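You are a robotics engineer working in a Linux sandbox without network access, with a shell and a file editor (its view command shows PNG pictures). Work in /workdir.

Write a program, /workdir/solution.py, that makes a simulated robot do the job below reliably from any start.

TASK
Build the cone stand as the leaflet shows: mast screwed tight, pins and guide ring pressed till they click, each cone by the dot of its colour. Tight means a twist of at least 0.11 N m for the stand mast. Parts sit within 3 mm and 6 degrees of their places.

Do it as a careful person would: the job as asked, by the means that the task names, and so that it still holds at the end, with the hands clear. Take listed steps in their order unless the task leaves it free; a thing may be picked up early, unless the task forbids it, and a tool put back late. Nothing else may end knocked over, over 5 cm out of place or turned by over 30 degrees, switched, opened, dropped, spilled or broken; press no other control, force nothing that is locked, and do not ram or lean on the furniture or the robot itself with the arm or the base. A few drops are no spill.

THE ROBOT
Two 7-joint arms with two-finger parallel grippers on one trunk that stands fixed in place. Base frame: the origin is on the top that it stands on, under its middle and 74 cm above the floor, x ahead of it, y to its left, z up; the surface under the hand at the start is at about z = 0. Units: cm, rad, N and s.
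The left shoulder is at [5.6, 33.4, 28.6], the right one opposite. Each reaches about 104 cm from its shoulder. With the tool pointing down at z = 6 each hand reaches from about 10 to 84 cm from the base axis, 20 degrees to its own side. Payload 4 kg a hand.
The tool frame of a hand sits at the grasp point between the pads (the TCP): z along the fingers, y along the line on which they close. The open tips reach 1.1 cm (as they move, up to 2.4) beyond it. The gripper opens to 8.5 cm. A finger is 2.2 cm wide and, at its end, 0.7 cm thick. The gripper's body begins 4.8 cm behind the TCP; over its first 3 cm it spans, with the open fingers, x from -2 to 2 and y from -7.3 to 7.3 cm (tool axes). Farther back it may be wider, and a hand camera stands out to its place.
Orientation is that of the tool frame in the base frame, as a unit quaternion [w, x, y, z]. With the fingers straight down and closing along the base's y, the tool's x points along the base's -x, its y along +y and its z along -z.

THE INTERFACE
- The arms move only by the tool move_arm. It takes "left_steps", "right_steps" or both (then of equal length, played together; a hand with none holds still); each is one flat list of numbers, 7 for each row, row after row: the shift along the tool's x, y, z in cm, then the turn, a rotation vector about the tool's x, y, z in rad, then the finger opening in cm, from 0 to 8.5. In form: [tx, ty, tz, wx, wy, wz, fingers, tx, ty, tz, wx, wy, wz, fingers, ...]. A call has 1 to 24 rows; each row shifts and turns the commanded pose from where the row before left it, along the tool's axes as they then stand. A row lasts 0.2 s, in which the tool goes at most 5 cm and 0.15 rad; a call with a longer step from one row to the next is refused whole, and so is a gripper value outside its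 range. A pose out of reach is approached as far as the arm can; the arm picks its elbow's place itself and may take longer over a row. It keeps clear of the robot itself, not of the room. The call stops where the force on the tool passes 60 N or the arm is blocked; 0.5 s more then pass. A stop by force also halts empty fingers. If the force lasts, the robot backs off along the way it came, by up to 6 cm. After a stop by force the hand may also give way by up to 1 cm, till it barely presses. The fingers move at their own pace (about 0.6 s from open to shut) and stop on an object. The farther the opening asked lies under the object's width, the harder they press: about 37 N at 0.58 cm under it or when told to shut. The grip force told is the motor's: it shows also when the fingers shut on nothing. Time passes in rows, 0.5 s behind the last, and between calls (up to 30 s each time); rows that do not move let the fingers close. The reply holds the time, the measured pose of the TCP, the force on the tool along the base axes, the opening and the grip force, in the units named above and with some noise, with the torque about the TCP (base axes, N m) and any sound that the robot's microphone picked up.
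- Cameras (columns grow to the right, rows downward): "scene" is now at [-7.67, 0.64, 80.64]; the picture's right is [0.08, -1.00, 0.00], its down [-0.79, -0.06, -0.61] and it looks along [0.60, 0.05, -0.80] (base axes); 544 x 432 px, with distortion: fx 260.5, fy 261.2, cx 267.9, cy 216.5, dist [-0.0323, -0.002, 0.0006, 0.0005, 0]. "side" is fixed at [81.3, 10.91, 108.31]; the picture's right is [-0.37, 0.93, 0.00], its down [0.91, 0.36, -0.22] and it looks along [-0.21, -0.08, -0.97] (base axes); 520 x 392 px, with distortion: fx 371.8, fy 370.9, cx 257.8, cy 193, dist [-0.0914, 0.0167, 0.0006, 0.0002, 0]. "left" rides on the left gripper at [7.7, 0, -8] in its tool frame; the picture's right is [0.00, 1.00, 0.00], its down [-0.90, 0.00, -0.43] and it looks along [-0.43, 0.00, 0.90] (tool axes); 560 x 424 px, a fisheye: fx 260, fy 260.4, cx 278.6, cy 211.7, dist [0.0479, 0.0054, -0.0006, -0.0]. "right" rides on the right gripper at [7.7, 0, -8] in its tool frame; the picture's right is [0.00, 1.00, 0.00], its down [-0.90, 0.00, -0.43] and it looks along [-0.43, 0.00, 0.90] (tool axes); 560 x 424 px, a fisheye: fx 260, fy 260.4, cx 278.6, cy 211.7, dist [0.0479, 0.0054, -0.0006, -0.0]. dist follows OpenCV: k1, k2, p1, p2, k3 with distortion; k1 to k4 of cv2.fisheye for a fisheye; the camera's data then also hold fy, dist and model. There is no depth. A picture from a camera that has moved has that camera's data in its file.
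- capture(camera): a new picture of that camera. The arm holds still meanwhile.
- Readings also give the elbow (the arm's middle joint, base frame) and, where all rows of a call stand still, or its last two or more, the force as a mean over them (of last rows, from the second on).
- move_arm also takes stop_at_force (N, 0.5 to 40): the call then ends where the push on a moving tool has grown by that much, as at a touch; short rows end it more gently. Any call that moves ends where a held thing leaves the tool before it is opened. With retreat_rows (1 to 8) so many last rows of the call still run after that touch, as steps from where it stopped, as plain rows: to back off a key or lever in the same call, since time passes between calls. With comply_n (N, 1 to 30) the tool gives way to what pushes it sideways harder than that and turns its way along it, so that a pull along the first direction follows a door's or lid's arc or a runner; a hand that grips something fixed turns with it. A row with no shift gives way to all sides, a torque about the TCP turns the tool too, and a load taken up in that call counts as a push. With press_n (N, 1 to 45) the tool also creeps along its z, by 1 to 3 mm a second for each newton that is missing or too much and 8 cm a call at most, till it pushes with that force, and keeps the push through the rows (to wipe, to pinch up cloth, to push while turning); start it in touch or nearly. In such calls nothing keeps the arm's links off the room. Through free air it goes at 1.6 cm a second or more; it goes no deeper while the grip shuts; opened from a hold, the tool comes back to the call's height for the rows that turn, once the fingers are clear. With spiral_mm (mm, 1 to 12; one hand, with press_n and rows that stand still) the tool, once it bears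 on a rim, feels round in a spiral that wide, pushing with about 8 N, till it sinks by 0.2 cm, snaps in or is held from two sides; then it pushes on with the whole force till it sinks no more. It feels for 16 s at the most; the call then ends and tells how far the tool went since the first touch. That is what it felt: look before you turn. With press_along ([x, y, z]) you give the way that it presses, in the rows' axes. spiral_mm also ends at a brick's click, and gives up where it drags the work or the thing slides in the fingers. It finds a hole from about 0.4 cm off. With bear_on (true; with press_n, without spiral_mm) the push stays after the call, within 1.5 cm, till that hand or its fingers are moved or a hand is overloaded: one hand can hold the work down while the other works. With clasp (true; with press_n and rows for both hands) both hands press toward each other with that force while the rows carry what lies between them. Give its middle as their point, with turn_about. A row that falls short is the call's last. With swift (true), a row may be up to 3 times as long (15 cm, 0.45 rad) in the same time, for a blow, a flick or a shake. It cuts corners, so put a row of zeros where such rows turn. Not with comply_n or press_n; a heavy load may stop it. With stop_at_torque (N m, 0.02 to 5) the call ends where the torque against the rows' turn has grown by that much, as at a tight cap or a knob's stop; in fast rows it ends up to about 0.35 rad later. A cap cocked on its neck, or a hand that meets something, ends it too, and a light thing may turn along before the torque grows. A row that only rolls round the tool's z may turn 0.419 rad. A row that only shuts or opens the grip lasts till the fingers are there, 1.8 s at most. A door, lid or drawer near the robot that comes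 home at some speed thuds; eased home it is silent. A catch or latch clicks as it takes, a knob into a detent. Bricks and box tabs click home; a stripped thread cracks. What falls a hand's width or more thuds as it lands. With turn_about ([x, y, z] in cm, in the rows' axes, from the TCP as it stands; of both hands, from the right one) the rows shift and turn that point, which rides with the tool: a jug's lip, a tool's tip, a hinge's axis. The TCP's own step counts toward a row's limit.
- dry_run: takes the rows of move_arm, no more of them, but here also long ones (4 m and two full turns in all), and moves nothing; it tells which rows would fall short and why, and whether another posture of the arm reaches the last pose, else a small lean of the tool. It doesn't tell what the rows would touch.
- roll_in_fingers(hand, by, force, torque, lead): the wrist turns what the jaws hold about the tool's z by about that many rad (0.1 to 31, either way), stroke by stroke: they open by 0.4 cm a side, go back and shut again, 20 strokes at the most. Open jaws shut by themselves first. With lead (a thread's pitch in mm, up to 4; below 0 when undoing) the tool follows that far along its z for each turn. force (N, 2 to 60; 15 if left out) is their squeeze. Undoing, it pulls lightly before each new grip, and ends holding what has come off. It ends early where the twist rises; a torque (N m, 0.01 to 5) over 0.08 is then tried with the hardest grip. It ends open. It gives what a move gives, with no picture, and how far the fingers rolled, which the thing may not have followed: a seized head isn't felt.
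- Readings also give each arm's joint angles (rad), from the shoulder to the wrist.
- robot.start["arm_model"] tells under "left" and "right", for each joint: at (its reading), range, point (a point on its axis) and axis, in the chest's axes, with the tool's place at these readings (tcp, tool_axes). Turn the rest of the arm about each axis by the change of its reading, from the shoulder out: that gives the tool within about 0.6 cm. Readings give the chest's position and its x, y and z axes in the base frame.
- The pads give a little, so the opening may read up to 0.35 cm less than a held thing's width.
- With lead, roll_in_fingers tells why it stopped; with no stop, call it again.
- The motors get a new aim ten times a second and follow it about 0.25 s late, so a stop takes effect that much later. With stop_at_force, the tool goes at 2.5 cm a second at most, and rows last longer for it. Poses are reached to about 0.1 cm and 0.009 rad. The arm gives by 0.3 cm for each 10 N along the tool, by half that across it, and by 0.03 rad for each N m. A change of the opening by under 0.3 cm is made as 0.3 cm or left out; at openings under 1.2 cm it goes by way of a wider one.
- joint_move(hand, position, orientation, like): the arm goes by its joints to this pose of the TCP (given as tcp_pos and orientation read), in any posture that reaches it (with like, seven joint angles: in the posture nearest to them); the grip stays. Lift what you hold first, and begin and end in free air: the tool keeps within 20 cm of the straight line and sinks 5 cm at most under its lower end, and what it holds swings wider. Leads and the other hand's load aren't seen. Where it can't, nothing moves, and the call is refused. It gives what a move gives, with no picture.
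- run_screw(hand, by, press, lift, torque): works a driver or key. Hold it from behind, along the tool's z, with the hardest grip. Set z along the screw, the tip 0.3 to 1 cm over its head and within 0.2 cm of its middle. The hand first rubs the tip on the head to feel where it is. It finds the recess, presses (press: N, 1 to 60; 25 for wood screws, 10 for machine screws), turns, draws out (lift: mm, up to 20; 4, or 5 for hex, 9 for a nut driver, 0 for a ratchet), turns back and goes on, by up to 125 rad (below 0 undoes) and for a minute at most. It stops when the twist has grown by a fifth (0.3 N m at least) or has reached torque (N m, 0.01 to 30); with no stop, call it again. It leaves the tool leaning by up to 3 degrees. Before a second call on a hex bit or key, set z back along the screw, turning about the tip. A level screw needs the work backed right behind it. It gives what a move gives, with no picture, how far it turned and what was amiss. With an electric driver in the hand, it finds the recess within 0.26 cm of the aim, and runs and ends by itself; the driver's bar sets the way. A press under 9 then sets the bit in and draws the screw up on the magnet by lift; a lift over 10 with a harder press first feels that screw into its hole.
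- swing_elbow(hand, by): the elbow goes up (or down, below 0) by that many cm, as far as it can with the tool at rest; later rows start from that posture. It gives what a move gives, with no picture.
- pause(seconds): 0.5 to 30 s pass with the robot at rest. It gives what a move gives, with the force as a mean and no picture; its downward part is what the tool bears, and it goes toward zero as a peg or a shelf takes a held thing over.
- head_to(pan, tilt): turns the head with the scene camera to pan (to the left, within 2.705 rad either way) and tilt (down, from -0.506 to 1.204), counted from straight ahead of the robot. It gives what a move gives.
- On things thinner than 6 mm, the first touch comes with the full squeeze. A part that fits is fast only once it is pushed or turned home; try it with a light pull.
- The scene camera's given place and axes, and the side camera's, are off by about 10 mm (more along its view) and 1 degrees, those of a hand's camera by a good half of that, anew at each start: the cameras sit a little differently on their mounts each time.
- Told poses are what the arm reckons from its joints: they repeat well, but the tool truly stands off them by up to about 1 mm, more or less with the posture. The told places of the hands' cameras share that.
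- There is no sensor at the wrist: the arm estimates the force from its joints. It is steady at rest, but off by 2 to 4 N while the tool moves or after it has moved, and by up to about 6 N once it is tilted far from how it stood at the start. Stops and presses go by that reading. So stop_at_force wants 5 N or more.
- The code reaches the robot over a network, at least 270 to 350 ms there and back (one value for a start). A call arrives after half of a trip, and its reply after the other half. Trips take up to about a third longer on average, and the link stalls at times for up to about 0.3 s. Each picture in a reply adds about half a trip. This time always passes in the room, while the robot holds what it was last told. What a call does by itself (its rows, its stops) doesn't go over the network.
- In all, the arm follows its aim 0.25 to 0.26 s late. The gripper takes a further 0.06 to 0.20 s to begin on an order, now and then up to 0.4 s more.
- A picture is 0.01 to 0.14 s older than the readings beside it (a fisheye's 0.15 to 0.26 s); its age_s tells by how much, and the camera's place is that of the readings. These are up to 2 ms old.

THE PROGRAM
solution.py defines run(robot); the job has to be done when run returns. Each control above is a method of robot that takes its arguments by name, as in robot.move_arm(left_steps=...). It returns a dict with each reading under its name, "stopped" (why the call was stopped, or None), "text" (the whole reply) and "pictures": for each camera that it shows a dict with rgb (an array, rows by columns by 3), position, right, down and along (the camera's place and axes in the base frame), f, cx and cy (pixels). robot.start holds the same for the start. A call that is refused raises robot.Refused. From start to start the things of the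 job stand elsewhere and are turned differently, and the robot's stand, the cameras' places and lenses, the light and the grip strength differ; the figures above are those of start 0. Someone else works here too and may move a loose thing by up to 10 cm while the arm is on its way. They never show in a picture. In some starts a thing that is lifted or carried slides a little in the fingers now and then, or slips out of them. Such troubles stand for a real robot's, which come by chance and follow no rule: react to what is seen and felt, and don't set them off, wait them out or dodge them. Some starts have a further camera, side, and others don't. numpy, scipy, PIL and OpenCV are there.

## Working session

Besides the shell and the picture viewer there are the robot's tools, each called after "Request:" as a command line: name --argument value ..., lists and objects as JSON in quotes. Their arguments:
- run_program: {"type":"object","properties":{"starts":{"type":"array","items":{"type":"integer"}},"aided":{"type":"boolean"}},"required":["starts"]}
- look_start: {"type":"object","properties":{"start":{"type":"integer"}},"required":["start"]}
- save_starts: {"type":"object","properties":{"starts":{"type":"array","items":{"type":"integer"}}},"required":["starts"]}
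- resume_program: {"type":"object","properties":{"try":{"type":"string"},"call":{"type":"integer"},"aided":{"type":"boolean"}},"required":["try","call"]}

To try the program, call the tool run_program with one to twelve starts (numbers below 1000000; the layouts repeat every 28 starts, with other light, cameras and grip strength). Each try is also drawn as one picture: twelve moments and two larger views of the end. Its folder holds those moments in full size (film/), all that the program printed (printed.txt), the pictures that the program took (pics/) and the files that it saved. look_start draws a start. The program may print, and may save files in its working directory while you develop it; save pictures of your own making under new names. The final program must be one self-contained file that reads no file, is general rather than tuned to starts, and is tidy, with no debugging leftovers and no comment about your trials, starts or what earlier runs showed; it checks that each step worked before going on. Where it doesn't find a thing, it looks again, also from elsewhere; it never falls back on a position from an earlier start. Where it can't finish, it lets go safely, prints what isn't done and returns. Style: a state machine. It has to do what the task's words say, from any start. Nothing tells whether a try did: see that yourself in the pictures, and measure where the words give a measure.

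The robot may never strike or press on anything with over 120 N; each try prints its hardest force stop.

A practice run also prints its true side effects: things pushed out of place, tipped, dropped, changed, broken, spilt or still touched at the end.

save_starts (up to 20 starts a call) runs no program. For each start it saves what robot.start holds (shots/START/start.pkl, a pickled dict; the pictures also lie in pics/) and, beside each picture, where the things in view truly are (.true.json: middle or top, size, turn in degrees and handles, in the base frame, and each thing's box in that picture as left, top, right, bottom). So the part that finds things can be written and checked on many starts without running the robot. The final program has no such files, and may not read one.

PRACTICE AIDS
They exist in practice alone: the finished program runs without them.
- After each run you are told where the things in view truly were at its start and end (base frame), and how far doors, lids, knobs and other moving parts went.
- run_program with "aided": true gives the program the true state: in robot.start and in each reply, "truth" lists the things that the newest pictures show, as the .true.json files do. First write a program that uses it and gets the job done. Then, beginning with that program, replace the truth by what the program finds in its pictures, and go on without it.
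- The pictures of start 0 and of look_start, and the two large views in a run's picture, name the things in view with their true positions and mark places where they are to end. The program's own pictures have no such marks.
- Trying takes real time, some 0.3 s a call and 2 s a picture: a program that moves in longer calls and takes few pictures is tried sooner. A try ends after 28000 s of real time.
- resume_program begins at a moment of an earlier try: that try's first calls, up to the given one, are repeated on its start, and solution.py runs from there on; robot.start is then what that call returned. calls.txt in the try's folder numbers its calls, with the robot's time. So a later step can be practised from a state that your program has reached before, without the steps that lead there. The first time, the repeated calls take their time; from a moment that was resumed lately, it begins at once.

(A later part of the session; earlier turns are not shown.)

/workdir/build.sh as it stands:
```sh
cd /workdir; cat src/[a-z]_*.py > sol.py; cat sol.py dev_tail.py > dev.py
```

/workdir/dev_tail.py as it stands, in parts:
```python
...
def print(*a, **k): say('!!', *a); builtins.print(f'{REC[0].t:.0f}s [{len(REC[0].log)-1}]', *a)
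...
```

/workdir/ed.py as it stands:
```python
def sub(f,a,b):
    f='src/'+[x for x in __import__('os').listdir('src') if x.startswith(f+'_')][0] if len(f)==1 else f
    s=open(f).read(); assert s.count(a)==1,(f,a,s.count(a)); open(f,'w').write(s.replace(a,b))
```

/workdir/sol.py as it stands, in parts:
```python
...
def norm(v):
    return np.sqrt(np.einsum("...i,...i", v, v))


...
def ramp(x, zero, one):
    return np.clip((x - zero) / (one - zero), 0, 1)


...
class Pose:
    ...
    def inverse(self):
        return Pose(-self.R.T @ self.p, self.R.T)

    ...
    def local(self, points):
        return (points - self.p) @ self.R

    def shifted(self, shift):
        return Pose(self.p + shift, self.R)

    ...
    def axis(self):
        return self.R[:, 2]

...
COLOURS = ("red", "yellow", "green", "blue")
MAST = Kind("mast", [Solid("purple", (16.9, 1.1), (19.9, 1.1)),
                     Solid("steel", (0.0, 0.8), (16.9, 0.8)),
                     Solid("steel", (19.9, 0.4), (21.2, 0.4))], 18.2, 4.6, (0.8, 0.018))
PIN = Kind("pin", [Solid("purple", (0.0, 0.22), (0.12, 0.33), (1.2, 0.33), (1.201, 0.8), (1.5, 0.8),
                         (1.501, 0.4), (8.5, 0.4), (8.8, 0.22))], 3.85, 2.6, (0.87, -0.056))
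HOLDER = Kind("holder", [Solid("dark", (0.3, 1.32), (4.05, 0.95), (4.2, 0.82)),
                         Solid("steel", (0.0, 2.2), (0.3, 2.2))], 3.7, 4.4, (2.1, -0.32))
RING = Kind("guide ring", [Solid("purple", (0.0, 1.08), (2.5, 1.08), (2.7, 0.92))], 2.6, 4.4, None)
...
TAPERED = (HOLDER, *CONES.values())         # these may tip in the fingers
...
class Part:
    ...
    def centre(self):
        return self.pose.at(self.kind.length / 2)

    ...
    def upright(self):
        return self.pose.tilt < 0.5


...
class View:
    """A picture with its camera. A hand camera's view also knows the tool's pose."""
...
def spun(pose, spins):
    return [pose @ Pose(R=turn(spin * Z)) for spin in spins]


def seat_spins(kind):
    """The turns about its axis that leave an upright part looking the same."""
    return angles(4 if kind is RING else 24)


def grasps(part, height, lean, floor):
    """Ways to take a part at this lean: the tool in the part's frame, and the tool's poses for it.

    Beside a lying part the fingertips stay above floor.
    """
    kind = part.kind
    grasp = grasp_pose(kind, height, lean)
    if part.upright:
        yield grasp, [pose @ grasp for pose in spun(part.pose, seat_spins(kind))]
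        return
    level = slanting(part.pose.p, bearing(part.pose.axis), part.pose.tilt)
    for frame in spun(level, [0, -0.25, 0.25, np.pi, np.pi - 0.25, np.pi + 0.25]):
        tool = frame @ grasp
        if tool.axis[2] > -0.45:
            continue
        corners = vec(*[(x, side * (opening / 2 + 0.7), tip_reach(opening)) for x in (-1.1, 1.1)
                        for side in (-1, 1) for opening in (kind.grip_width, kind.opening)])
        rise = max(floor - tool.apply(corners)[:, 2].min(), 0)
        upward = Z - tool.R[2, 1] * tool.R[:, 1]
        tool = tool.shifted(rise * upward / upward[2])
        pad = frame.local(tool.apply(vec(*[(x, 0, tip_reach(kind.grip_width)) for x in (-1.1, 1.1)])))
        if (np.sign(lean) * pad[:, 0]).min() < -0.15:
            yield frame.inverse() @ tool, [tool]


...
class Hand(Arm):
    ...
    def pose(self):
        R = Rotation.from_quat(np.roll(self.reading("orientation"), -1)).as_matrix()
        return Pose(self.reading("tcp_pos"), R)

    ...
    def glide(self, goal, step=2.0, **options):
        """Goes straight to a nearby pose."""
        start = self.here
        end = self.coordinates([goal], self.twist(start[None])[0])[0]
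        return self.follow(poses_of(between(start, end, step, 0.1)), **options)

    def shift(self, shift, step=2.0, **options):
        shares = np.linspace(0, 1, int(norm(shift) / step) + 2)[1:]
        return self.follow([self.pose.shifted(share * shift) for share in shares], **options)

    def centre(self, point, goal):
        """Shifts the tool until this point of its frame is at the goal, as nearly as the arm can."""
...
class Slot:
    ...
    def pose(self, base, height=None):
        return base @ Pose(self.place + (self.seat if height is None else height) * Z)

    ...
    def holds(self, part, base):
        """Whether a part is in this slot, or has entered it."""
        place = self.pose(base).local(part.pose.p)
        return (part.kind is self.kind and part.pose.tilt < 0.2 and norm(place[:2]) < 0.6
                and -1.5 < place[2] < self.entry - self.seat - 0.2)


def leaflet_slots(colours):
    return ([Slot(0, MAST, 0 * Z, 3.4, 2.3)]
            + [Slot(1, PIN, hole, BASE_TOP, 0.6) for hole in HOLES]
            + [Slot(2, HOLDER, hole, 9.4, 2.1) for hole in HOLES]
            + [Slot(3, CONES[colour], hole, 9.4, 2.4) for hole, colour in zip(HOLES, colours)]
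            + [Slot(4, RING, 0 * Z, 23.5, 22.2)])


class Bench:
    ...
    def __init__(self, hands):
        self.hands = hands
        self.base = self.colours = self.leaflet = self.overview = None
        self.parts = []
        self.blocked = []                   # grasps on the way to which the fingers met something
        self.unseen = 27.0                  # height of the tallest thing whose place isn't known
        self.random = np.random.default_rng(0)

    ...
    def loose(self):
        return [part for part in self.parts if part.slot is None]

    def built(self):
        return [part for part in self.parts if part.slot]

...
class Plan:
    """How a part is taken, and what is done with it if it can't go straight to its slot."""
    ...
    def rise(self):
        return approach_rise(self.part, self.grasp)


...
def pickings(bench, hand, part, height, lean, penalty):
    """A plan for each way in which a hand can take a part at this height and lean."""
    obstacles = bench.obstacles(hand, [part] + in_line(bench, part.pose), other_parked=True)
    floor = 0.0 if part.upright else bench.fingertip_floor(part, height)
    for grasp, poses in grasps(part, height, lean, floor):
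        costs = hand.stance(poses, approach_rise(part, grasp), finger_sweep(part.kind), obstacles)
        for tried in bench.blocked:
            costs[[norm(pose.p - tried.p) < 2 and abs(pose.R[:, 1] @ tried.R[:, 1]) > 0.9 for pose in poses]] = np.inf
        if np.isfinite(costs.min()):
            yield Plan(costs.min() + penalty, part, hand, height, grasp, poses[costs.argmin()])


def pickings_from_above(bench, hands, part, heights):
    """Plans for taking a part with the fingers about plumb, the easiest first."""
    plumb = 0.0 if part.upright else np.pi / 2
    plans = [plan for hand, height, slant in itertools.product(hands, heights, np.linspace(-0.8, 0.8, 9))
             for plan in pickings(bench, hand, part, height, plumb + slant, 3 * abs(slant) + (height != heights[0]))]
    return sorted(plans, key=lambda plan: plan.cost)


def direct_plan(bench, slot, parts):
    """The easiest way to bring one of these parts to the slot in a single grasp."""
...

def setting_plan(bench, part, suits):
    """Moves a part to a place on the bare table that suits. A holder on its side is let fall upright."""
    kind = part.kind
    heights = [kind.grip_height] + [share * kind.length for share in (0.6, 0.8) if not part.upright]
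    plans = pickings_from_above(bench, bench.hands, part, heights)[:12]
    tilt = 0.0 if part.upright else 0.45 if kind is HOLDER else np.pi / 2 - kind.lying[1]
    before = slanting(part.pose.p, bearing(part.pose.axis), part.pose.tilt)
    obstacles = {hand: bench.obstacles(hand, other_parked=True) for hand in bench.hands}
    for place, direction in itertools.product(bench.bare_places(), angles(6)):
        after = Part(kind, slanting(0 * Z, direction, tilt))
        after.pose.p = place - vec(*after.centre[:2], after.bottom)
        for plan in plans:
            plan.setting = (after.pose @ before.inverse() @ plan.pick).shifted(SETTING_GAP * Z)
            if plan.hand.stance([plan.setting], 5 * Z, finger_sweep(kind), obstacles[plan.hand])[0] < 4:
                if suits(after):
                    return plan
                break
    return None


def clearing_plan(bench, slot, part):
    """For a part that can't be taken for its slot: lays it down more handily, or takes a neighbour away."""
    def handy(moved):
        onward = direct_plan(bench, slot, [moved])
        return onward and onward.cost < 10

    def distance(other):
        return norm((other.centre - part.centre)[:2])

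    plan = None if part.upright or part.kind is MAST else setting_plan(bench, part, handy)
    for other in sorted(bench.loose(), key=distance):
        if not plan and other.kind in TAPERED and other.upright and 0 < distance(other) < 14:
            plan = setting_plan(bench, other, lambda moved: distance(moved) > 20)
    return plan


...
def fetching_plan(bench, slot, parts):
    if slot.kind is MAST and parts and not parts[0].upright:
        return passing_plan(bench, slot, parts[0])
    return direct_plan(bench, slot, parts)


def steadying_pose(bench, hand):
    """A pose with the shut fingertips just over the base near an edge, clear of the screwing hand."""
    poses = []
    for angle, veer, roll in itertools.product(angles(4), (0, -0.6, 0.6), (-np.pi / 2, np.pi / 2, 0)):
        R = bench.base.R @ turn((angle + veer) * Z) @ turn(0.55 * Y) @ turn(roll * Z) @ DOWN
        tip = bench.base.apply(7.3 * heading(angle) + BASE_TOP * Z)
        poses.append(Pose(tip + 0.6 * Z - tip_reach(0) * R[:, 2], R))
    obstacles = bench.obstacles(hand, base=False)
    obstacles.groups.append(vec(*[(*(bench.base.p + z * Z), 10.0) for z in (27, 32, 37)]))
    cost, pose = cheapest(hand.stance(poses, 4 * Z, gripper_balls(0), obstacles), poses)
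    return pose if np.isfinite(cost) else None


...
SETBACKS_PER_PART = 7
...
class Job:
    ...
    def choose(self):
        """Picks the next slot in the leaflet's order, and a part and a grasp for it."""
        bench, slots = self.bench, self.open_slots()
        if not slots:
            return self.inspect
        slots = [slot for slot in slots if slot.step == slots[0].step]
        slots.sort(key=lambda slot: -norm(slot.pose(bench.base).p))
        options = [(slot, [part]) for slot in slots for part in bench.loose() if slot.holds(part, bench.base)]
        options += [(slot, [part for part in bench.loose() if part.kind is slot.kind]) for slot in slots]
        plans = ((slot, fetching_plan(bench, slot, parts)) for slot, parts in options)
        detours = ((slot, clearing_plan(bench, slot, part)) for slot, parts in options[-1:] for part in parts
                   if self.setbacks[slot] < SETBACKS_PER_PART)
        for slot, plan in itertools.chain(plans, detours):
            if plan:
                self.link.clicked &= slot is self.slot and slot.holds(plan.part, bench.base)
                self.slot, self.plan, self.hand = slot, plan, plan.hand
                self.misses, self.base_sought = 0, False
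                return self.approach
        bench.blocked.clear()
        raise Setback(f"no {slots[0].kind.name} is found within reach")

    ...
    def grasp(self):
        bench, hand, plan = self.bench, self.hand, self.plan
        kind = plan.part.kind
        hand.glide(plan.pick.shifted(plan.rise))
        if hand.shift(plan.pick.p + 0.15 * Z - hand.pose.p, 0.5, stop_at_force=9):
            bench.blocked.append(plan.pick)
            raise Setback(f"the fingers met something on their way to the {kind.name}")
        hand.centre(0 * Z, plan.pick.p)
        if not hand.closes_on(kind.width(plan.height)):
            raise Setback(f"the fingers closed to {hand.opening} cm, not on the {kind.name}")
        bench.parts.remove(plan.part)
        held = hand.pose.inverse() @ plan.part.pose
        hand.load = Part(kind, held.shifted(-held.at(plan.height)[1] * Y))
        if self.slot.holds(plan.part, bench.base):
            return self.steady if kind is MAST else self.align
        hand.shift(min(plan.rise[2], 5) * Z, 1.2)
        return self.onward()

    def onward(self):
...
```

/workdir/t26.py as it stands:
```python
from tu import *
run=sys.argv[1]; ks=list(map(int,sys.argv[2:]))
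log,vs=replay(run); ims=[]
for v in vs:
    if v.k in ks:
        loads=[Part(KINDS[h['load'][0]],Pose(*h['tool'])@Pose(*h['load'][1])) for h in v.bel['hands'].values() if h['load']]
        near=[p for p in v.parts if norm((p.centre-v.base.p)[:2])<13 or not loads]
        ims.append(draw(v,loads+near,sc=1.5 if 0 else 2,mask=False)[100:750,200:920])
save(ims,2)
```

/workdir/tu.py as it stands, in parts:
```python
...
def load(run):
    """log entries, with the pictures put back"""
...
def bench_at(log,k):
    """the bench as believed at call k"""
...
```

```bash
cd /workdir; grep -n "DROP holder" -A28 runs/025_start117/dev.txt | cut -c1-260; grep -n "DROP pin" -A28 runs/025_start128/dev.txt | cut -c1-260
```

```text
165:!! DROP holder at [56.04, -16.55, 14.88]
166-      [469]   dropped on purpose  
167-   969s [469] cpu  0.2 carry 
168-!! carry: the holder has left the fingers
169-   969s [469] cpu  0.0 recover 
170-   989s [485] cpu  9.8 survey 14: red  [45.1, -29.5, 5.6] | yell [52.4, -47.5, 5.5] | gree [50.1, -22.8, 5.6] | blue [46.6, -38.5, 5.5] | guid [46.2, 20.0, 1.8] | hold [58.3, -23.5, 2.6] | hold [59.3, -46.5, 2.5] | hold [62.5, -38.9, 2.5] | hold [55.4, -17
171-   989s [485] cpu  0.4 choose holder at [62.5, -38.9, 2.54] right cost 0.5 lean 0 -> [54.72, -11.22, 2.1]
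172-      fit_resting holder x1 share 0.89  moved [0.02, 0.04, -0.0] [0.0, -0.0, -0.0] ERR [0.03, 0.03, -0.07] tilt 0/0 was ERR [0.0, -0.0, -0.06] 
173-  1009s [490] cpu  0.1 approach [62.53, -38.87, 2.53]
174-  1019s [496] cpu  0.0 grasp op 2.38 in hand [0.07, 0.01, 4.23] axis [-0.003, -0.002, -1.0] base [49.75, -6.2, 0.0] -0.3
175-  1023s [498] cpu  0.1 carry 
176-      fit_held holder x1 share 0.81  moved [-0.01, -0.0, 0.03] [-0.0, 0.0, 0.0] ERR [-0.01, -0.02, 0.01] tilt 0/0 was ERR [-0.01, -0.02, -0.02] 
177-  1025s [500] cpu  0.5 examine op 2.38 in hand [0.06, 0.01, 4.2] axis [-0.003, -0.003, -1.0] base [49.68, -5.89, 0.0] -0.4
178-      [501]     at [-0.02, 0.03, 10.11] ax [-0.001, -0.005] F [0.2, -0.1, 0.3] op 2.38
179-  1027s [501] cpu  0.0 align 
180-      [502]  {'stop_at_force': 6}   at [0.05, 0.06, 8.58] ax [0.001, -0.005] F [-0.6, -0.9, 1.4] op 2.38
181-  1030s [502] cpu  0.0 enter 
182-      [503]  {'stop_at_force': 6}   at [0.0, 0.02, 2.07] ax [0.001, -0.003] F [-1.7, -2.8, 6.4] op 2.38
183-  1036s [503] cpu  0.0 insert 
184-      fit settle holder x1 share 0.83 moved [0.03, 0.0, -0.01] [0.0, 0.1, 0.0] ERR [-0.01, -0.0, -0.01] tilt 0/0
185-      [506]     at [0.05, 0.06, 2.09] ax [0.002, -0.004] F [-0.5, -2.7, 5.7] op 2.38
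186-  1039s [506] cpu  0.2 settle 
187-  1042s [508] cpu  0.0 release 
188-      fit seated holder x1 share 0.75 moved [0.06, 0.06, -0.0] [-0.1, 0.0, 0.0] ERR [-0.0, 0.01, -0.0] tilt 0/0
189-  1044s [510] cpu  0.2 verify base [49.66, -5.92, 0.0] -0.3
190-  1044s [510] cpu  0.4 choose holder at [58.27, -23.45, 2.56] right cost 0.9 lean 0 -> [54.69, -0.95, 2.1]
191-      fit_resting holder x1 share 0.70  moved [-0.01, -0.02, -0.01] [0.0, 0.0, -0.0] ERR [-0.04, 0.03, -0.04] tilt 0/0 was ERR [-0.03, 0.05, -0.04] 
192-  1049s [514] cpu  0.3 approach [58.26, -23.47, 2.56]
193-  1058s [519] cpu  0.0 grasp op 2.23 in hand [-0.02, -0.01, 4.23] axis [-0.005, 0.004, -1.0] base [49.66, -5.92, 0.0] -0.3
51:!! DROP pin at [65.33, 8.15, 17.34]
52-      [272]   dropped on purpose thud 
53-   592s [272] cpu  1.1 carry 
54-!! carry: the pin has left the fingers
55-   592s [272] cpu  0.0 recover 
56-   615s [288] cpu  3.4 survey 14: red  [49.0, -22.3, 5.5] | yell [45.7, -37.7, 5.5] | gree [50.4, -12.9, 5.6] | blue [45.8, -29.1, 5.5] | guid [47.9, 28.5, 1.7] | pin [42.6, 43.9, 5.7] | pin [55.3, 43.1, 5.1] | pin [46.9, 43.6, 5.1] | hold [55.9, -22.6, 2.5
57-   615s [288] cpu  2.1 choose pin at [55.26, 43.11, 5.09] left cost 2.9 lean 0 -> [66.45, 0.04, 0.6]
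58-      fit_resting pin x1 share 0.93  moved [-0.04, -0.01, -0.0] [0.0, -0.0, -0.0] ERR [0.03, -0.0, -0.11] tilt 0/0 was ERR [0.06, 0.01, -0.11] 
59-   625s [292] cpu  0.2 approach [55.23, 43.1, 5.09]
60-   634s [296] cpu  0.0 grasp op 0.79 in hand [-0.0, 0.02, 4.47] axis [-0.001, -0.004, -1.0] base [60.13, 3.22, 0.0] 18.3
61-   641s [298] cpu  1.5 carry 
62-      fit_held pin x2 share 0.75  moved [0.01, -0.03, 0.11] [-0.1, -0.0, -0.0] ERR [-0.01, 0.01, 0.03] tilt 0/0 was ERR [-0.02, 0.03, -0.08] 
63-   664s [307] cpu  1.6 examine op 0.79 in hand [0.03, 0.02, 4.36] axis [-0.002, -0.004, -1.0] base [60.14, 3.21, 0.0] 18.5
64-      [308]     at [-0.05, -0.02, 2.42] ax [-0.001, 0.003] F [-1.5, -1.4, 1.2] op 0.79
65-   666s [308] cpu  0.0 align 
66-      [309]  {'stop_at_force': 6} touch  at [0.01, -0.04, 1.51] ax [0.002, 0.003] F [-1.6, -1.4, 1.5] op 0.79
67-      [310]  {'press_n': 12}   at [-0.02, 0.02, 1.16] ax [-0.006, 0.01] F [-0.5, -1.8, 10.8] op 0.79
68-   671s [310] cpu  0.0 enter 
69-      [311]  {'stop_at_force': 6} touch  at [-0.11, 0.07, 0.99] ax [0.001, 0.01] F [0.7, -2.5, 1.5] op 0.79
70-   673s [311] cpu  0.0 insert 
71-      [312]  {'press_n': 16}   at [-0.12, 0.07, 0.99] ax [-0.006, 0.017] F [2.3, -4.3, 14.9] op 0.79
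72-      [313]  {'press_n': 24}  snap at [-0.09, 0.06, 0.6] ax [-0.013, 0.019] F [5.0, -5.8, 21.4] op 0.79
73-      [314]  {'press_n': 16}   at [-0.09, 0.05, 0.6] ax [-0.01, 0.019] F [3.3, -5.0, 15.5] op 0.79
74-   679s [314] cpu  0.0 click 
75-   685s [317] cpu  0.0 release 
76-      fit seated pin x1 share 0.82 moved [-0.01, 0.03, -0.0] [0.1, -0.4, -0.0] ERR [0.04, 0.01, -0.0] tilt 0/0
77-   687s [319] cpu  0.2 verify base [59.96, 3.34, 0.0] 18.4
78-   687s [319] cpu  3.5 choose pin at [42.62, 43.9, 5.69] left cost 1.7 lean 0 -> [56.8, -2.98, 0.6]
79-      fit_resting pin x1 share 0.81  moved [0.29, -0.07, -0.0] [0.0, -0.0, -0.0] ERR [0.21, 0.03, 0.49] tilt 0/0 was ERR [-0.08, 0.1, 0.49] 
```

```bash
cd /workdir; export OMP_NUM_THREADS=1 OPENBLAS_NUM_THREADS=1; grep -E "survey|choose|set_aside" runs/025_start117/dev.txt | tail -16 | cut -c1-420; grep -E "survey|choose|set_aside" runs/025_start128/dev.txt | sed -n '5,14p' | cut -c1-520; sed -n 140,170p tu.py
```

```text
!! choose: no holder is found within reach
  1326s [699] cpu  3.9 survey 14: red  [45.1, -29.5, 5.5] | yell [52.4, -47.5, 5.5] | blue [46.6, -38.5, 5.5] | guid [46.1, 20.1, 1.8] | hold [55.4, -17.7, 1.7]L | gree [27.9, 30.0, 5.0]
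  1326s [699] cpu  1.2 choose green cone at [50.09, -22.8, 5.56] right cost 0.0 lean 0 -> [44.72, -0.86, 2.1] SET [28.0, 30.0, 10.18]
!! choose: no holder is found within reach
  1395s [753] cpu  3.3 survey 14: red  [45.1, -29.5, 5.5] | yell [52.4, -47.6, 5.5] | blue [46.6, -38.5, 5.5] | guid [46.1, 20.1, 1.8] | hold [55.4, -17.7, 1.7]L | gree [27.9, 30.0, 5.0]
  1395s [753] cpu  0.8 choose green cone at [50.09, -22.8, 5.56] right cost 0.0 lean 0 -> [44.72, -0.86, 2.1] SET [28.0, 30.0, 10.18]
!! choose: no holder is found within reach
  1462s [807] cpu  3.0 survey 14: red  [45.1, -29.5, 5.5] | yell [52.4, -47.6, 5.5] | blue [46.6, -38.5, 5.5] | guid [46.1, 20.1, 1.7] | hold [55.4, -17.7, 1.7]L | gree [27.9, 30.0, 5.0]
  1462s [807] cpu  0.9 choose green cone at [50.09, -22.8, 5.56] right cost 0.0 lean 0 -> [44.72, -0.86, 2.1] SET [28.0, 30.0, 10.18]
!! choose: no holder is found within reach
  1530s [861] cpu  3.5 survey 14: red  [45.1, -29.5, 5.5] | yell [52.4, -47.5, 5.5] | blue [46.6, -38.5, 5.5] | guid [46.1, 20.1, 1.8] | hold [55.4, -17.7, 1.7]L | gree [27.9, 29.9, 5.0]
  1530s [861] cpu  0.8 choose green cone at [50.09, -22.8, 5.56] right cost 0.0 lean 0 -> [44.72, -0.86, 2.1] SET [28.0, 30.0, 10.18]
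!! choose: no holder is found within reach
  1598s [915] cpu  3.5 survey 14: red  [45.1, -29.5, 5.5] | yell [52.4, -47.6, 5.5] | blue [46.6, -38.5, 5.5] | guid [46.1, 20.1, 1.8] | hold [55.4, -17.7, 1.7]L | gree [27.9, 29.9, 5.0]
  1598s [915] cpu  0.1 choose green cone at [50.09, -22.8, 5.56] right cost 0.0 lean 0 -> [44.72, -0.86, 2.1] SET [28.0, 30.0, 10.18]
!! choose: no holder is found within reach
   560s [258] cpu  2.8 choose pin at [51.06, 43.36, 5.09] left cost 3.4 lean 0 -> [66.45, 0.04, 0.6]
   615s [288] cpu  3.4 survey 14: red  [49.0, -22.3, 5.5] | yell [45.7, -37.7, 5.5] | gree [50.4, -12.9, 5.6] | blue [45.8, -29.1, 5.5] | guid [47.9, 28.5, 1.7] | pin [42.6, 43.9, 5.7] | pin [55.3, 43.1, 5.1] | pin [46.9, 43.6, 5.1] | hold [55.9, -22.6, 2.5] | hold [59.5, -37.6, 2.3] | hold [57.2, -31.1, 2.5] | hold [61.6, -31.6, 2.4] | pin [64.4, 6.9, 2.4]L
   615s [288] cpu  2.1 choose pin at [55.26, 43.11, 5.09] left cost 2.9 lean 0 -> [66.45, 0.04, 0.6]
   687s [319] cpu  3.5 choose pin at [42.62, 43.9, 5.69] left cost 1.7 lean 0 -> [56.8, -2.98, 0.6]
   763s [352] cpu  2.1 choose pin at [46.85, 43.65, 5.08] left cost 2.2 lean 7 -> [53.55, 6.73, 0.6]
   825s [383] cpu 11.7 choose pin at [46.88, 43.64, 5.08] left cost 2.2 lean 7 -> [53.43, 6.74, 0.6]
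!! choose: no pin is found within reach
   912s [441] cpu  5.3 survey 14: red  [49.0, -22.1, 5.5] | yell [45.8, -37.6, 5.6] | gree [50.3, -13.0, 5.5] | blue [45.9, -29.0, 5.6] | guid [47.9, 28.5, 1.7] | hold [55.8, -22.6, 2.6] | hold [59.5, -37.4, 2.6] | hold [57.2, -30.9, 2.6] | hold [61.5, -31.3, 2.6] | pin [64.1, 7.1, 2.4]L
   912s [441] cpu  9.0 choose pin at [46.88, 43.64, 5.08] left cost 2.2 lean 7 -> [53.43, 6.74, 0.6]
!! choose: no pin is found within reach
        l=v.bel['hands'][v.hand.name]['load']; v.load=l and Part(KINDS[l[0]],v.tool@Pose(*l[1]))
    return log,vs
class FakeLink:
    def __init__(s,r): s.readings=r
def bench_at(log,k):
    """the bench as believed at call k"""
    r=next(e[2] for e in log[k-1::-1] if not isinstance(e[2],str) and 'left_tcp_pos' in e[2]); b=log[k][3]
    link=FakeLink(r); hands=[Hand(link,n) for n in('left','right')]; bench=Bench(hands)
    bench.base=Pose(*b['base']); bench.leaflet=Pose(*b['leaflet']); bench.unseen=-9
    bench.parts=[Part(KINDS[n],Pose(*p)) for n,p,s in b['parts']]
    for p,(n,_,s) in zip(bench.parts,b['parts']): p.slot=s or None
    for h in hands:
        l=b['hands'][h.name]['load']; h.load=l and Part(KINDS[l[0]],Pose(*l[1])); h.mount=Pose(*b['hands'][h.name]['mount'])
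    return bench
```

View /workdir/runs/025_start117/film.png

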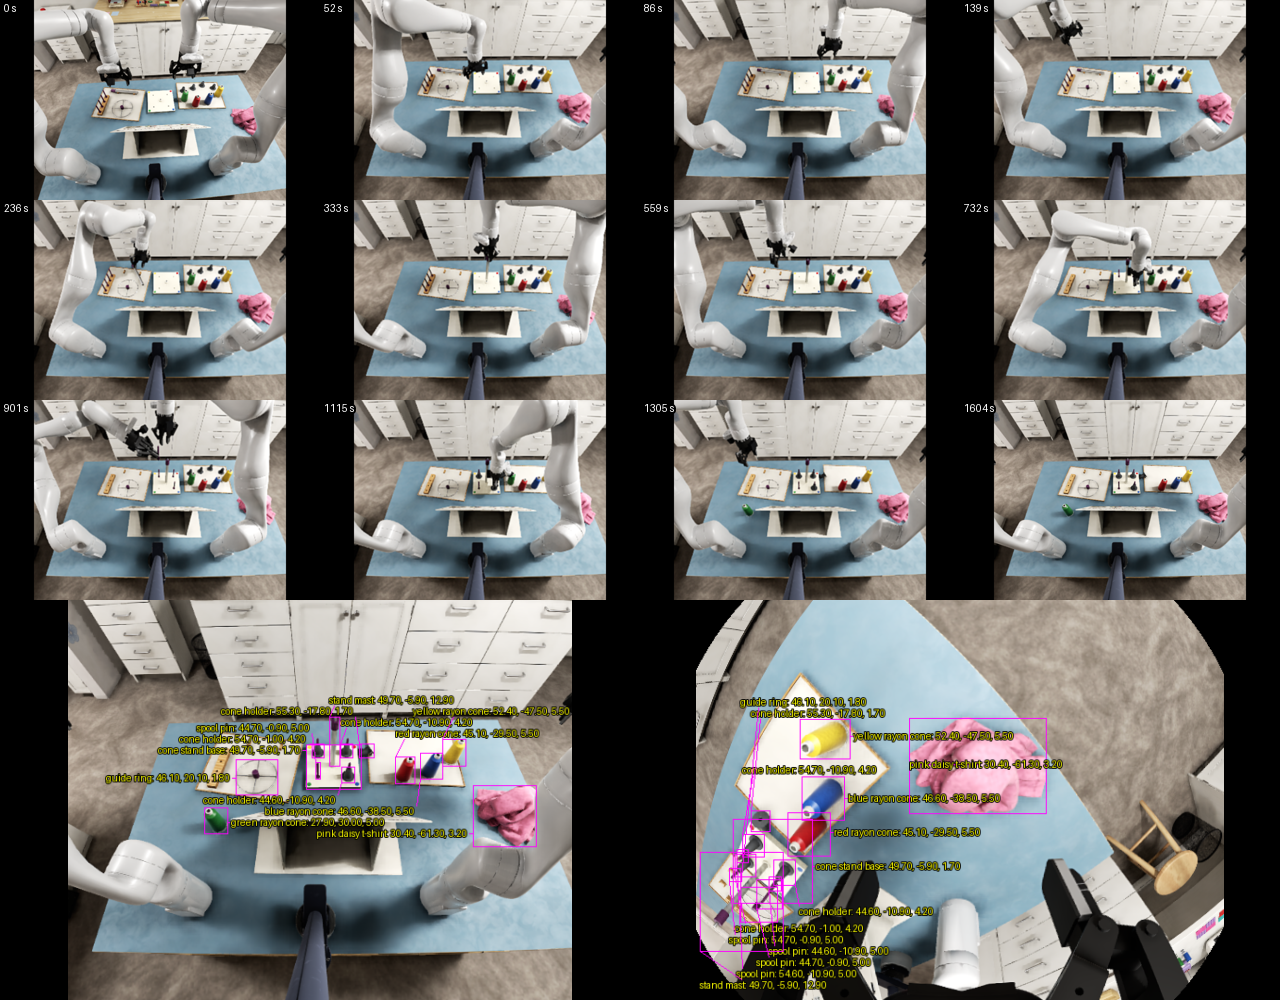

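```bash
cd /workdir; export OMP_NUM_THREADS=1 OPENBLAS_NUM_THREADS=1; cat > t61.py <<'EOF'
from tu import *
def bench_full(run,k):
    log=load(run); b=bench_at(log,k)
    e=next(e for e in log if e[0]=='capture' and e[1]['camera']=='scene'); b.overview=View(e[2]['pictures']['scene'])
    return b
if __name__=='__main__':
  for run,ks,kind,st in (('025_start117',(486,511,700),HOLDER,2),('025_start128',(289,320,353,442),PIN,1)):
    for k in ks:
        b=bench_full(run,k); part=[p for p in b.loose() if p.kind is kind and not p.upright][0]
        slots=[s for s in leaflet_slots(COLOURS) if s.step==st and not any(s.holds(p,b.base) for p in b.built())]
        print(run,k,part.centre.round(1),part.pose.axis.round(2),b.base.local(part.centre).round(1),b.base.R.T@part.pose.axis)
        t=time.time()
        for s in slots:
            p=direct_plan(b,s,[part]); print('  direct',s.place,p and (p.hand.name,round(p.cost,1)))
        hs=[kind.grip_height]+[x*kind.length for x in(.6,.8)]
        pl=pickings_from_above(b,b.hands,part,hs); print('  above',len(pl),[(p.hand.name,round(p.cost,1),p.height) for p in pl[:3]])
        p=clearing_plan(b,slots[0],part); print('  clear',p and (p.part.kind.name,p.hand.name,p.setting.p.round()),round(time.time()-t,1))
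EOF
python3 t61.py; python3 t26.py 025_start117 473 477 481 485
```

```text
025_start117 486 [ 55.4 -17.7   1.7] [-0.37  0.83 -0.41] [  5.7 -11.5   1.7] [-0.37554726  0.82917044 -0.4140539 ]
  direct [5. 5. 0.] None
  direct [-5.  5.  0.] None
  direct [-5. -5.  0.] None
  direct [ 5. -5.  0.] None
  above 0 []
  clear ('holder', 'right', array([33., 30.,  6.])) 1.3
025_start117 511 [ 55.4 -17.7   1.7] [-0.37  0.83 -0.41] [  5.8 -11.7   1.7] [-0.37579008  0.82906042 -0.4140539 ]
  direct [5. 5. 0.] None
  direct [-5.  5.  0.] None
  direct [-5. -5.  0.] None
  above 3 [('right', np.float64(6.4), np.float64(2.52)), ('right', np.float64(10.2), np.float64(2.52)), ('left', np.float64(13.0), np.float64(2.52))]
  clear ('holder', 'right', array([33., 30.,  6.])) 1.8
025_start117 700 [ 55.4 -17.7   1.7] [-0.37  0.83 -0.41] [  5.8 -11.8   1.7] [-0.37284672  0.83037027 -0.41409001]
  direct [-5.  5.  0.] None
  above 5 [('right', np.float64(6.0), np.float64(2.52)), ('right', np.float64(6.7), np.float64(2.52)), ('right', np.float64(6.8), np.float64(2.52))]
  clear None 1.5
025_start128 289 [64.4  6.9  2.4] [ 0.15 -0.99 -0.06] [5.2 2.1 2.4] [-0.16725831 -0.98432163 -0.05599639]
  direct [5. 5. 0.] None
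  direct [-5.  5.  0.] None
  direct [-5. -5.  0.] None
  direct [ 5. -5.  0.] None
  above 5 [('left', np.float64(4.7), 3.85), ('left', np.float64(5.1), 3.85), ('left', np.float64(6.0), np.float64(5.28))]
  clear None 11.9
025_start128 320 [64.3  7.   2.4] [ 0.15 -0.99 -0.06] [5.2 2.1 2.4] [-0.16725831 -0.98432163 -0.05599639]
  direct [5. 5. 0.] None
  direct [-5.  5.  0.] None
  direct [-5. -5.  0.] None
  above 5 [('left', np.float64(4.7), 3.85), ('left', np.float64(5.1), 3.85), ('left', np.float64(6.0), np.float64(5.28))]
  clear None 12.1
025_start128 353 [64.2  7.1  2.4] [ 0.14 -0.99 -0.06] [5.2 2.1 2.4] [-0.16725831 -0.98432163 -0.05599639]
  direct [5. 5. 0.] None
  direct [-5.  5.  0.] None
  above 5 [('left', np.float64(4.7), 3.85), ('left', np.float64(5.1), 3.85), ('left', np.float64(6.0), np.float64(5.28))]
  clear None 12.4
025_start128 442 [64.1  7.1  2.4] [ 0.13 -0.99 -0.06] [5.3 2.1 2.4] [-0.1806337  -0.98195515 -0.05599604]
  direct [5. 5. 0.] None
  above 5 [('left', np.float64(4.7), 3.85), ('left', np.float64(5.1), 3.85), ('left', np.float64(6.0), np.float64(5.28))]
  clear None 12.6
```

View /workdir/v.png

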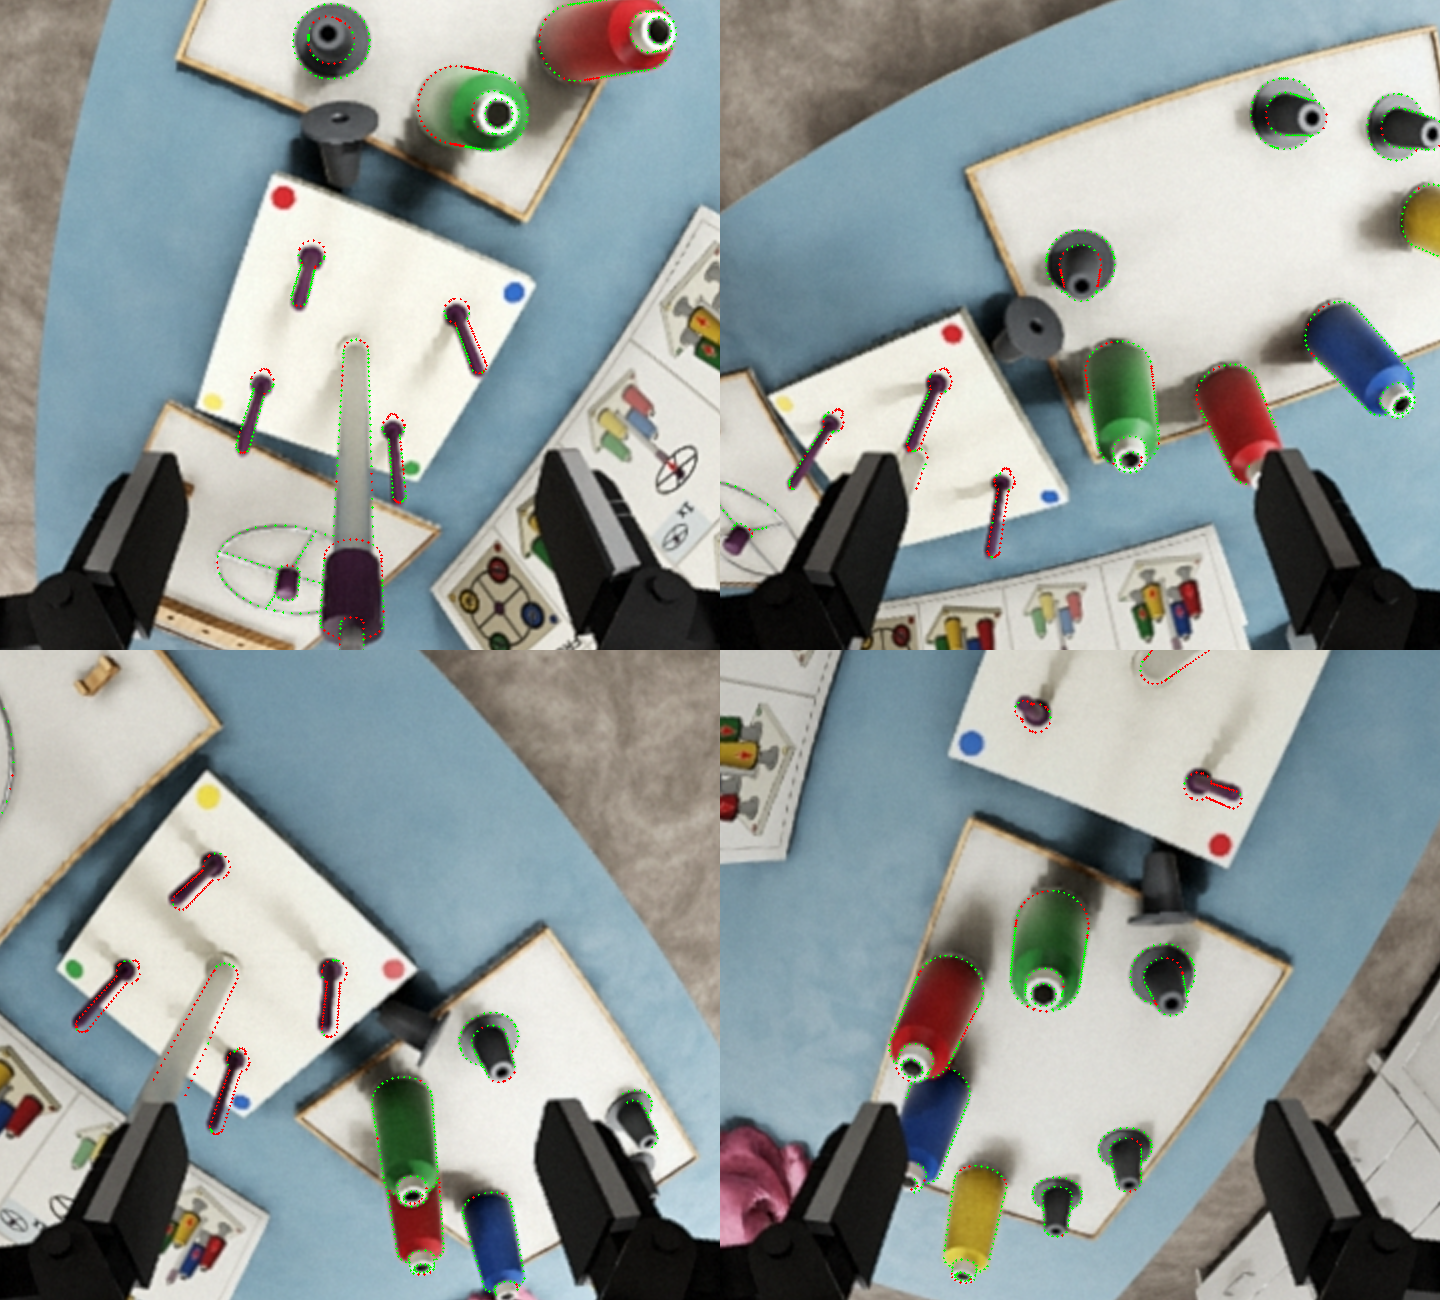

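```bash
cd /workdir; export OMP_NUM_THREADS=1 OPENBLAS_NUM_THREADS=1; cat > /tmp/e.py <<'EOF'
from ed import sub
sub('d','''    """Ways to take a part at this lean: the tool in the part's frame, and the tool's poses for it.

    Beside a lying part the fingertips stay above floor.
    """''','''    """Ways to take a part at this lean: the tool in the part's frame, the tool's poses for it, and a cost.

    Beside a lying part the fingertips stay above floor, and the less far they reach round it, the dearer.
    """''')
sub('d','''        yield grasp, [pose @ grasp for pose in spun(part.pose, seat_spins(kind))]
''','''        yield grasp, [pose @ grasp for pose in spun(part.pose, seat_spins(kind))], 0.0
''')
sub('d','''        if (np.sign(lean) * pad[:, 0]).min() < -0.15:
            yield frame.inverse() @ tool, [tool]
''','''        depth = -(np.sign(lean) * pad[:, 0]).min()
        if depth > 0.15:
            yield frame.inverse() @ tool, [tool], 4 * ramp(depth, 0.7, 0.15)
''')
sub('f','''    for grasp, poses in grasps(part, height, lean, floor):
''','''    for grasp, poses, risk in grasps(part, height, lean, floor):
''')
sub('f','''            yield Plan(costs.min() + penalty, part''','''            yield Plan(costs.min() + penalty + risk, part''')
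sub('f','''        self.blocked = []                   # grasps on the way to which the fingers met something
''','''        self.blocked = []                   # grasps that have failed
''')
sub('f','''def setting_plan(bench, part, suits):
    """Moves a part to a place on the bare table that suits. A holder on its side is let fall upright."""
    kind = part.kind
    heights = [kind.grip_height] + [share * kind.length for share in (0.6, 0.8) if not part.upright]
    plans = pickings_from_above(bench, bench.hands, part, heights)[:12]
    tilt = 0.0 if part.upright else 0.45 if kind is HOLDER else np.pi / 2 - kind.lying[1]
''','''def setting_plan(bench, part, tilt, suits):
    """Moves a part to a place on the bare table that suits, and lets go of it there at this tilt."""
    kind = part.kind
    heights = [kind.grip_height] + [share * kind.length for share in (0.6, 0.8) if not part.upright]
    plans = pickings_from_above(bench, bench.hands, part, heights)[:12]
''')
sub('f','''def clearing_plan(bench, slot, part):
    """For a part that can't be taken for its slot: lays it down more handily, or takes a neighbour away."""
    def handy(moved):
        onward = direct_plan(bench, slot, [moved])
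        return onward and onward.cost < 10

    def distance(other):
        return norm((other.centre - part.centre)[:2])

    plan = None if part.upright or part.kind is MAST else setting_plan(bench, part, handy)
    for other in sorted(bench.loose(), key=distance):
        if not plan and other.kind in TAPERED and other.upright and 0 < distance(other) < 14:
            plan = setting_plan(bench, other, lambda moved: distance(moved) > 20)
    return plan
''','''def laying_plan(bench, slot, part):
    """Lays a fallen part down more handily. A holder is let fall upright, or else just taken into the open."""
    def handy(moved):
        onward = direct_plan(bench, slot, [moved])
        return onward and onward.cost < 12

    if part.upright or part.kind in (MAST, RING):
        return None
    lying = np.pi / 2 - part.kind.lying[1]
    if part.kind is HOLDER:
        return setting_plan(bench, part, 0.45, handy) or setting_plan(bench, part, lying, bool)
    return setting_plan(bench, part, lying, handy)


def clearing_plan(bench, part):
    """Takes a neighbour of a part away."""
    def distance(other):
        return norm((other.centre - part.centre)[:2])

    plans = (setting_plan(bench, other, 0.0, lambda moved: distance(moved) > 20)
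             for other in sorted(bench.loose(), key=distance)
             if other.kind in TAPERED and other.upright and 0 < distance(other) < 14)
    return next(filter(None, plans), None)
''')
sub('f','''def steadying_pose(bench, hand):''','''def ways_on(bench, slots):
    """Slots with a plan for each, or None. First come parts that are half in or lie in the way of the work."""
    pairs = [(slot, part) for slot in slots for part in bench.loose() if part.kind is slot.kind]
    easiest = {part: slot for slot, part in pairs}
    fallen = [part for part in easiest if not part.upright and norm((part.centre - bench.base.p)[:2]) < 16]
    for slot, part in pairs:
        if slot.holds(part, bench.base) or part in fallen:
            yield slot, fetching_plan(bench, slot, [part])
    for part in fallen:
        yield easiest[part], laying_plan(bench, easiest[part], part)
    for slot in slots:
        yield slot, fetching_plan(bench, slot, [part for part in easiest if part.kind is slot.kind])
    for part, slot in easiest.items():
        yield slot, part not in fallen and laying_plan(bench, slot, part) or clearing_plan(bench, part)


def steadying_pose(bench, hand):''')
sub('g','''        options = [(slot, [part]) for slot in slots for part in bench.loose() if slot.holds(part, bench.base)]
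        options += [(slot, [part for part in bench.loose() if part.kind is slot.kind]) for slot in slots]
        plans = ((slot, fetching_plan(bench, slot, parts)) for slot, parts in options)
        detours = ((slot, clearing_plan(bench, slot, part)) for slot, parts in options[-1:] for part in parts
                   if self.setbacks[slot] < SETBACKS_PER_PART)
        for slot, plan in itertools.chain(plans, detours):
            if plan:
''','''        for slot, plan in ways_on(bench, slots):
            if plan and not (plan.setting and self.setbacks[slot] >= SETBACKS_PER_PART):
''')
sub('g','''        hand.glide(plan.pick.shifted(plan.rise))
        if hand.shift(plan.pick.p + 0.15 * Z - hand.pose.p, 0.5, stop_at_force=9):
            bench.blocked.append(plan.pick)
''','''        bench.blocked.append(plan.pick)
        hand.glide(plan.pick.shifted(plan.rise))
        if hand.shift(plan.pick.p + 0.15 * Z - hand.pose.p, 0.5, stop_at_force=9):
''')
sub('g','''        if self.slot.holds(plan.part, bench.base):
            return self.steady if kind is MAST else self.align
        hand.shift(min(plan.rise[2], 5) * Z, 1.2)
        return self.onward()
''','''        half_in = self.slot.holds(plan.part, bench.base)
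        if not half_in:
            hand.shift(min(plan.rise[2], 5) * Z, 1.2)
        bench.blocked.pop()
        return self.onward() if not half_in else self.steady if kind is MAST else self.align
''')
EOF
python3 /tmp/e.py; sh build.sh; cat > t61.py <<'EOF'
from tu import *
def bench_full(run,k):
    log=load(run); b=bench_at(log,k)
    e=next(e for e in log if e[0]=='capture' and e[1]['camera']=='scene'); b.overview=View(e[2]['pictures']['scene'])
    return b
if __name__=='__main__':
  for run,ks,kind,st in (('025_start114',(142,175),MAST,0),('025_start117',(486,511,700),HOLDER,2),('025_start128',(289,320,353,442),PIN,1)):
    for k in ks:
        b=bench_full(run,k); part=[p for p in b.loose() if p.kind is kind and not p.upright][0]
        slots=[s for s in leaflet_slots(COLOURS) if s.step==st and not any(s.holds(p,b.base) for p in b.built())]
        slots.sort(key=lambda slot: -norm(slot.pose(b.base).p))
        t=time.time()
        s,p=next(((s,p) for s,p in ways_on(b,slots) if p),(None,None))
        print(run,k,part.centre.round(1),len(slots),p and (s.place,p.part.kind.name,p.part.centre.round(1),p.hand.name,round(p.cost,1),p.height,p.pick.p.round(1),p.pick.axis.round(2),p.pick.R[:,1].round(2),p.setting and p.setting.p.round()),round(time.time()-t,1))
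EOF
python3 t61.py
```

```text
025_start114 142 [53.2  4.7  2.8] 1 (array([0., 0., 0.]), 'mast', array([53.2,  4.7,  2.8]), 'left', np.float64(2.9), 10.2, array([53.1,  5.2,  4.6]), array([ 0.03, -0.2 , -0.98]), array([-0.99, -0.14,  0.  ]), None) 0.2
025_start114 175 [53.4  4.7  3. ] 1 (array([0., 0., 0.]), 'mast', array([53.4,  4.7,  3. ]), 'left', np.float64(2.9), 10.2, array([53.3,  5.2,  4.6]), array([ 0.03, -0.2 , -0.98]), array([-0.99, -0.15,  0.  ]), None) 0.2
025_start117 486 [ 55.4 -17.7   1.7] 4 (array([ 5., -5.,  0.]), 'holder', array([ 62.5, -38.9,   2.5]), 'right', np.float64(0.5), 3.7, array([ 62.5, -38.9,   4.6]), array([ 0.,  0., -1.]), array([-0.97,  0.26, -0.  ]), None) 1.9
025_start117 511 [ 55.4 -17.7   1.7] 3 (array([-5.,  5.,  0.]), 'holder', array([ 55.4, -17.7,   1.7]), 'right', np.float64(6.4), np.float64(2.52), array([ 55.6, -17.2,   3.2]), array([-0.2 , -0.11, -0.97]), array([ 0.93,  0.3 , -0.23]), array([33., 30.,  5.])) 1.8
025_start117 700 [ 55.4 -17.7   1.7] 1 (array([-5.,  5.,  0.]), 'holder', array([ 55.4, -17.7,   1.7]), 'right', np.float64(6.0), np.float64(2.52), array([ 55.6, -17.2,   3.2]), array([-0.2 , -0.11, -0.97]), array([ 0.93,  0.3 , -0.23]), array([ 33., -40.,   5.])) 1.6
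025_start128 289 [64.4  6.9  2.4] 4 (array([-5.,  5.,  0.]), 'pin', array([64.4,  6.9,  2.4]), 'left', np.float64(7.5), 3.85, array([64.3,  7.7,  4.7]), array([ 0.08, -0.51, -0.86]), array([-0.99, -0.15,  0.  ]), array([42.,  0.,  4.])) 1.1
025_start128 320 [64.3  7.   2.4] 3 (array([-5.,  5.,  0.]), 'pin', array([64.3,  7. ,  2.4]), 'left', np.float64(7.5), 3.85, array([64.1,  7.8,  4.7]), array([ 0.08, -0.51, -0.86]), array([-0.99, -0.15,  0.  ]), array([42.,  0.,  4.])) 1.2
025_start128 353 [64.2  7.1  2.4] 2 (array([-5.,  5.,  0.]), 'pin', array([64.2,  7.1,  2.4]), 'left', np.float64(7.5), 3.85, array([64.1,  7.9,  4.7]), array([ 0.07, -0.51, -0.86]), array([-0.99, -0.14,  0.  ]), array([42.,  0.,  4.])) 0.6
025_start128 442 [64.1  7.1  2.4] 1 None 8.8
```

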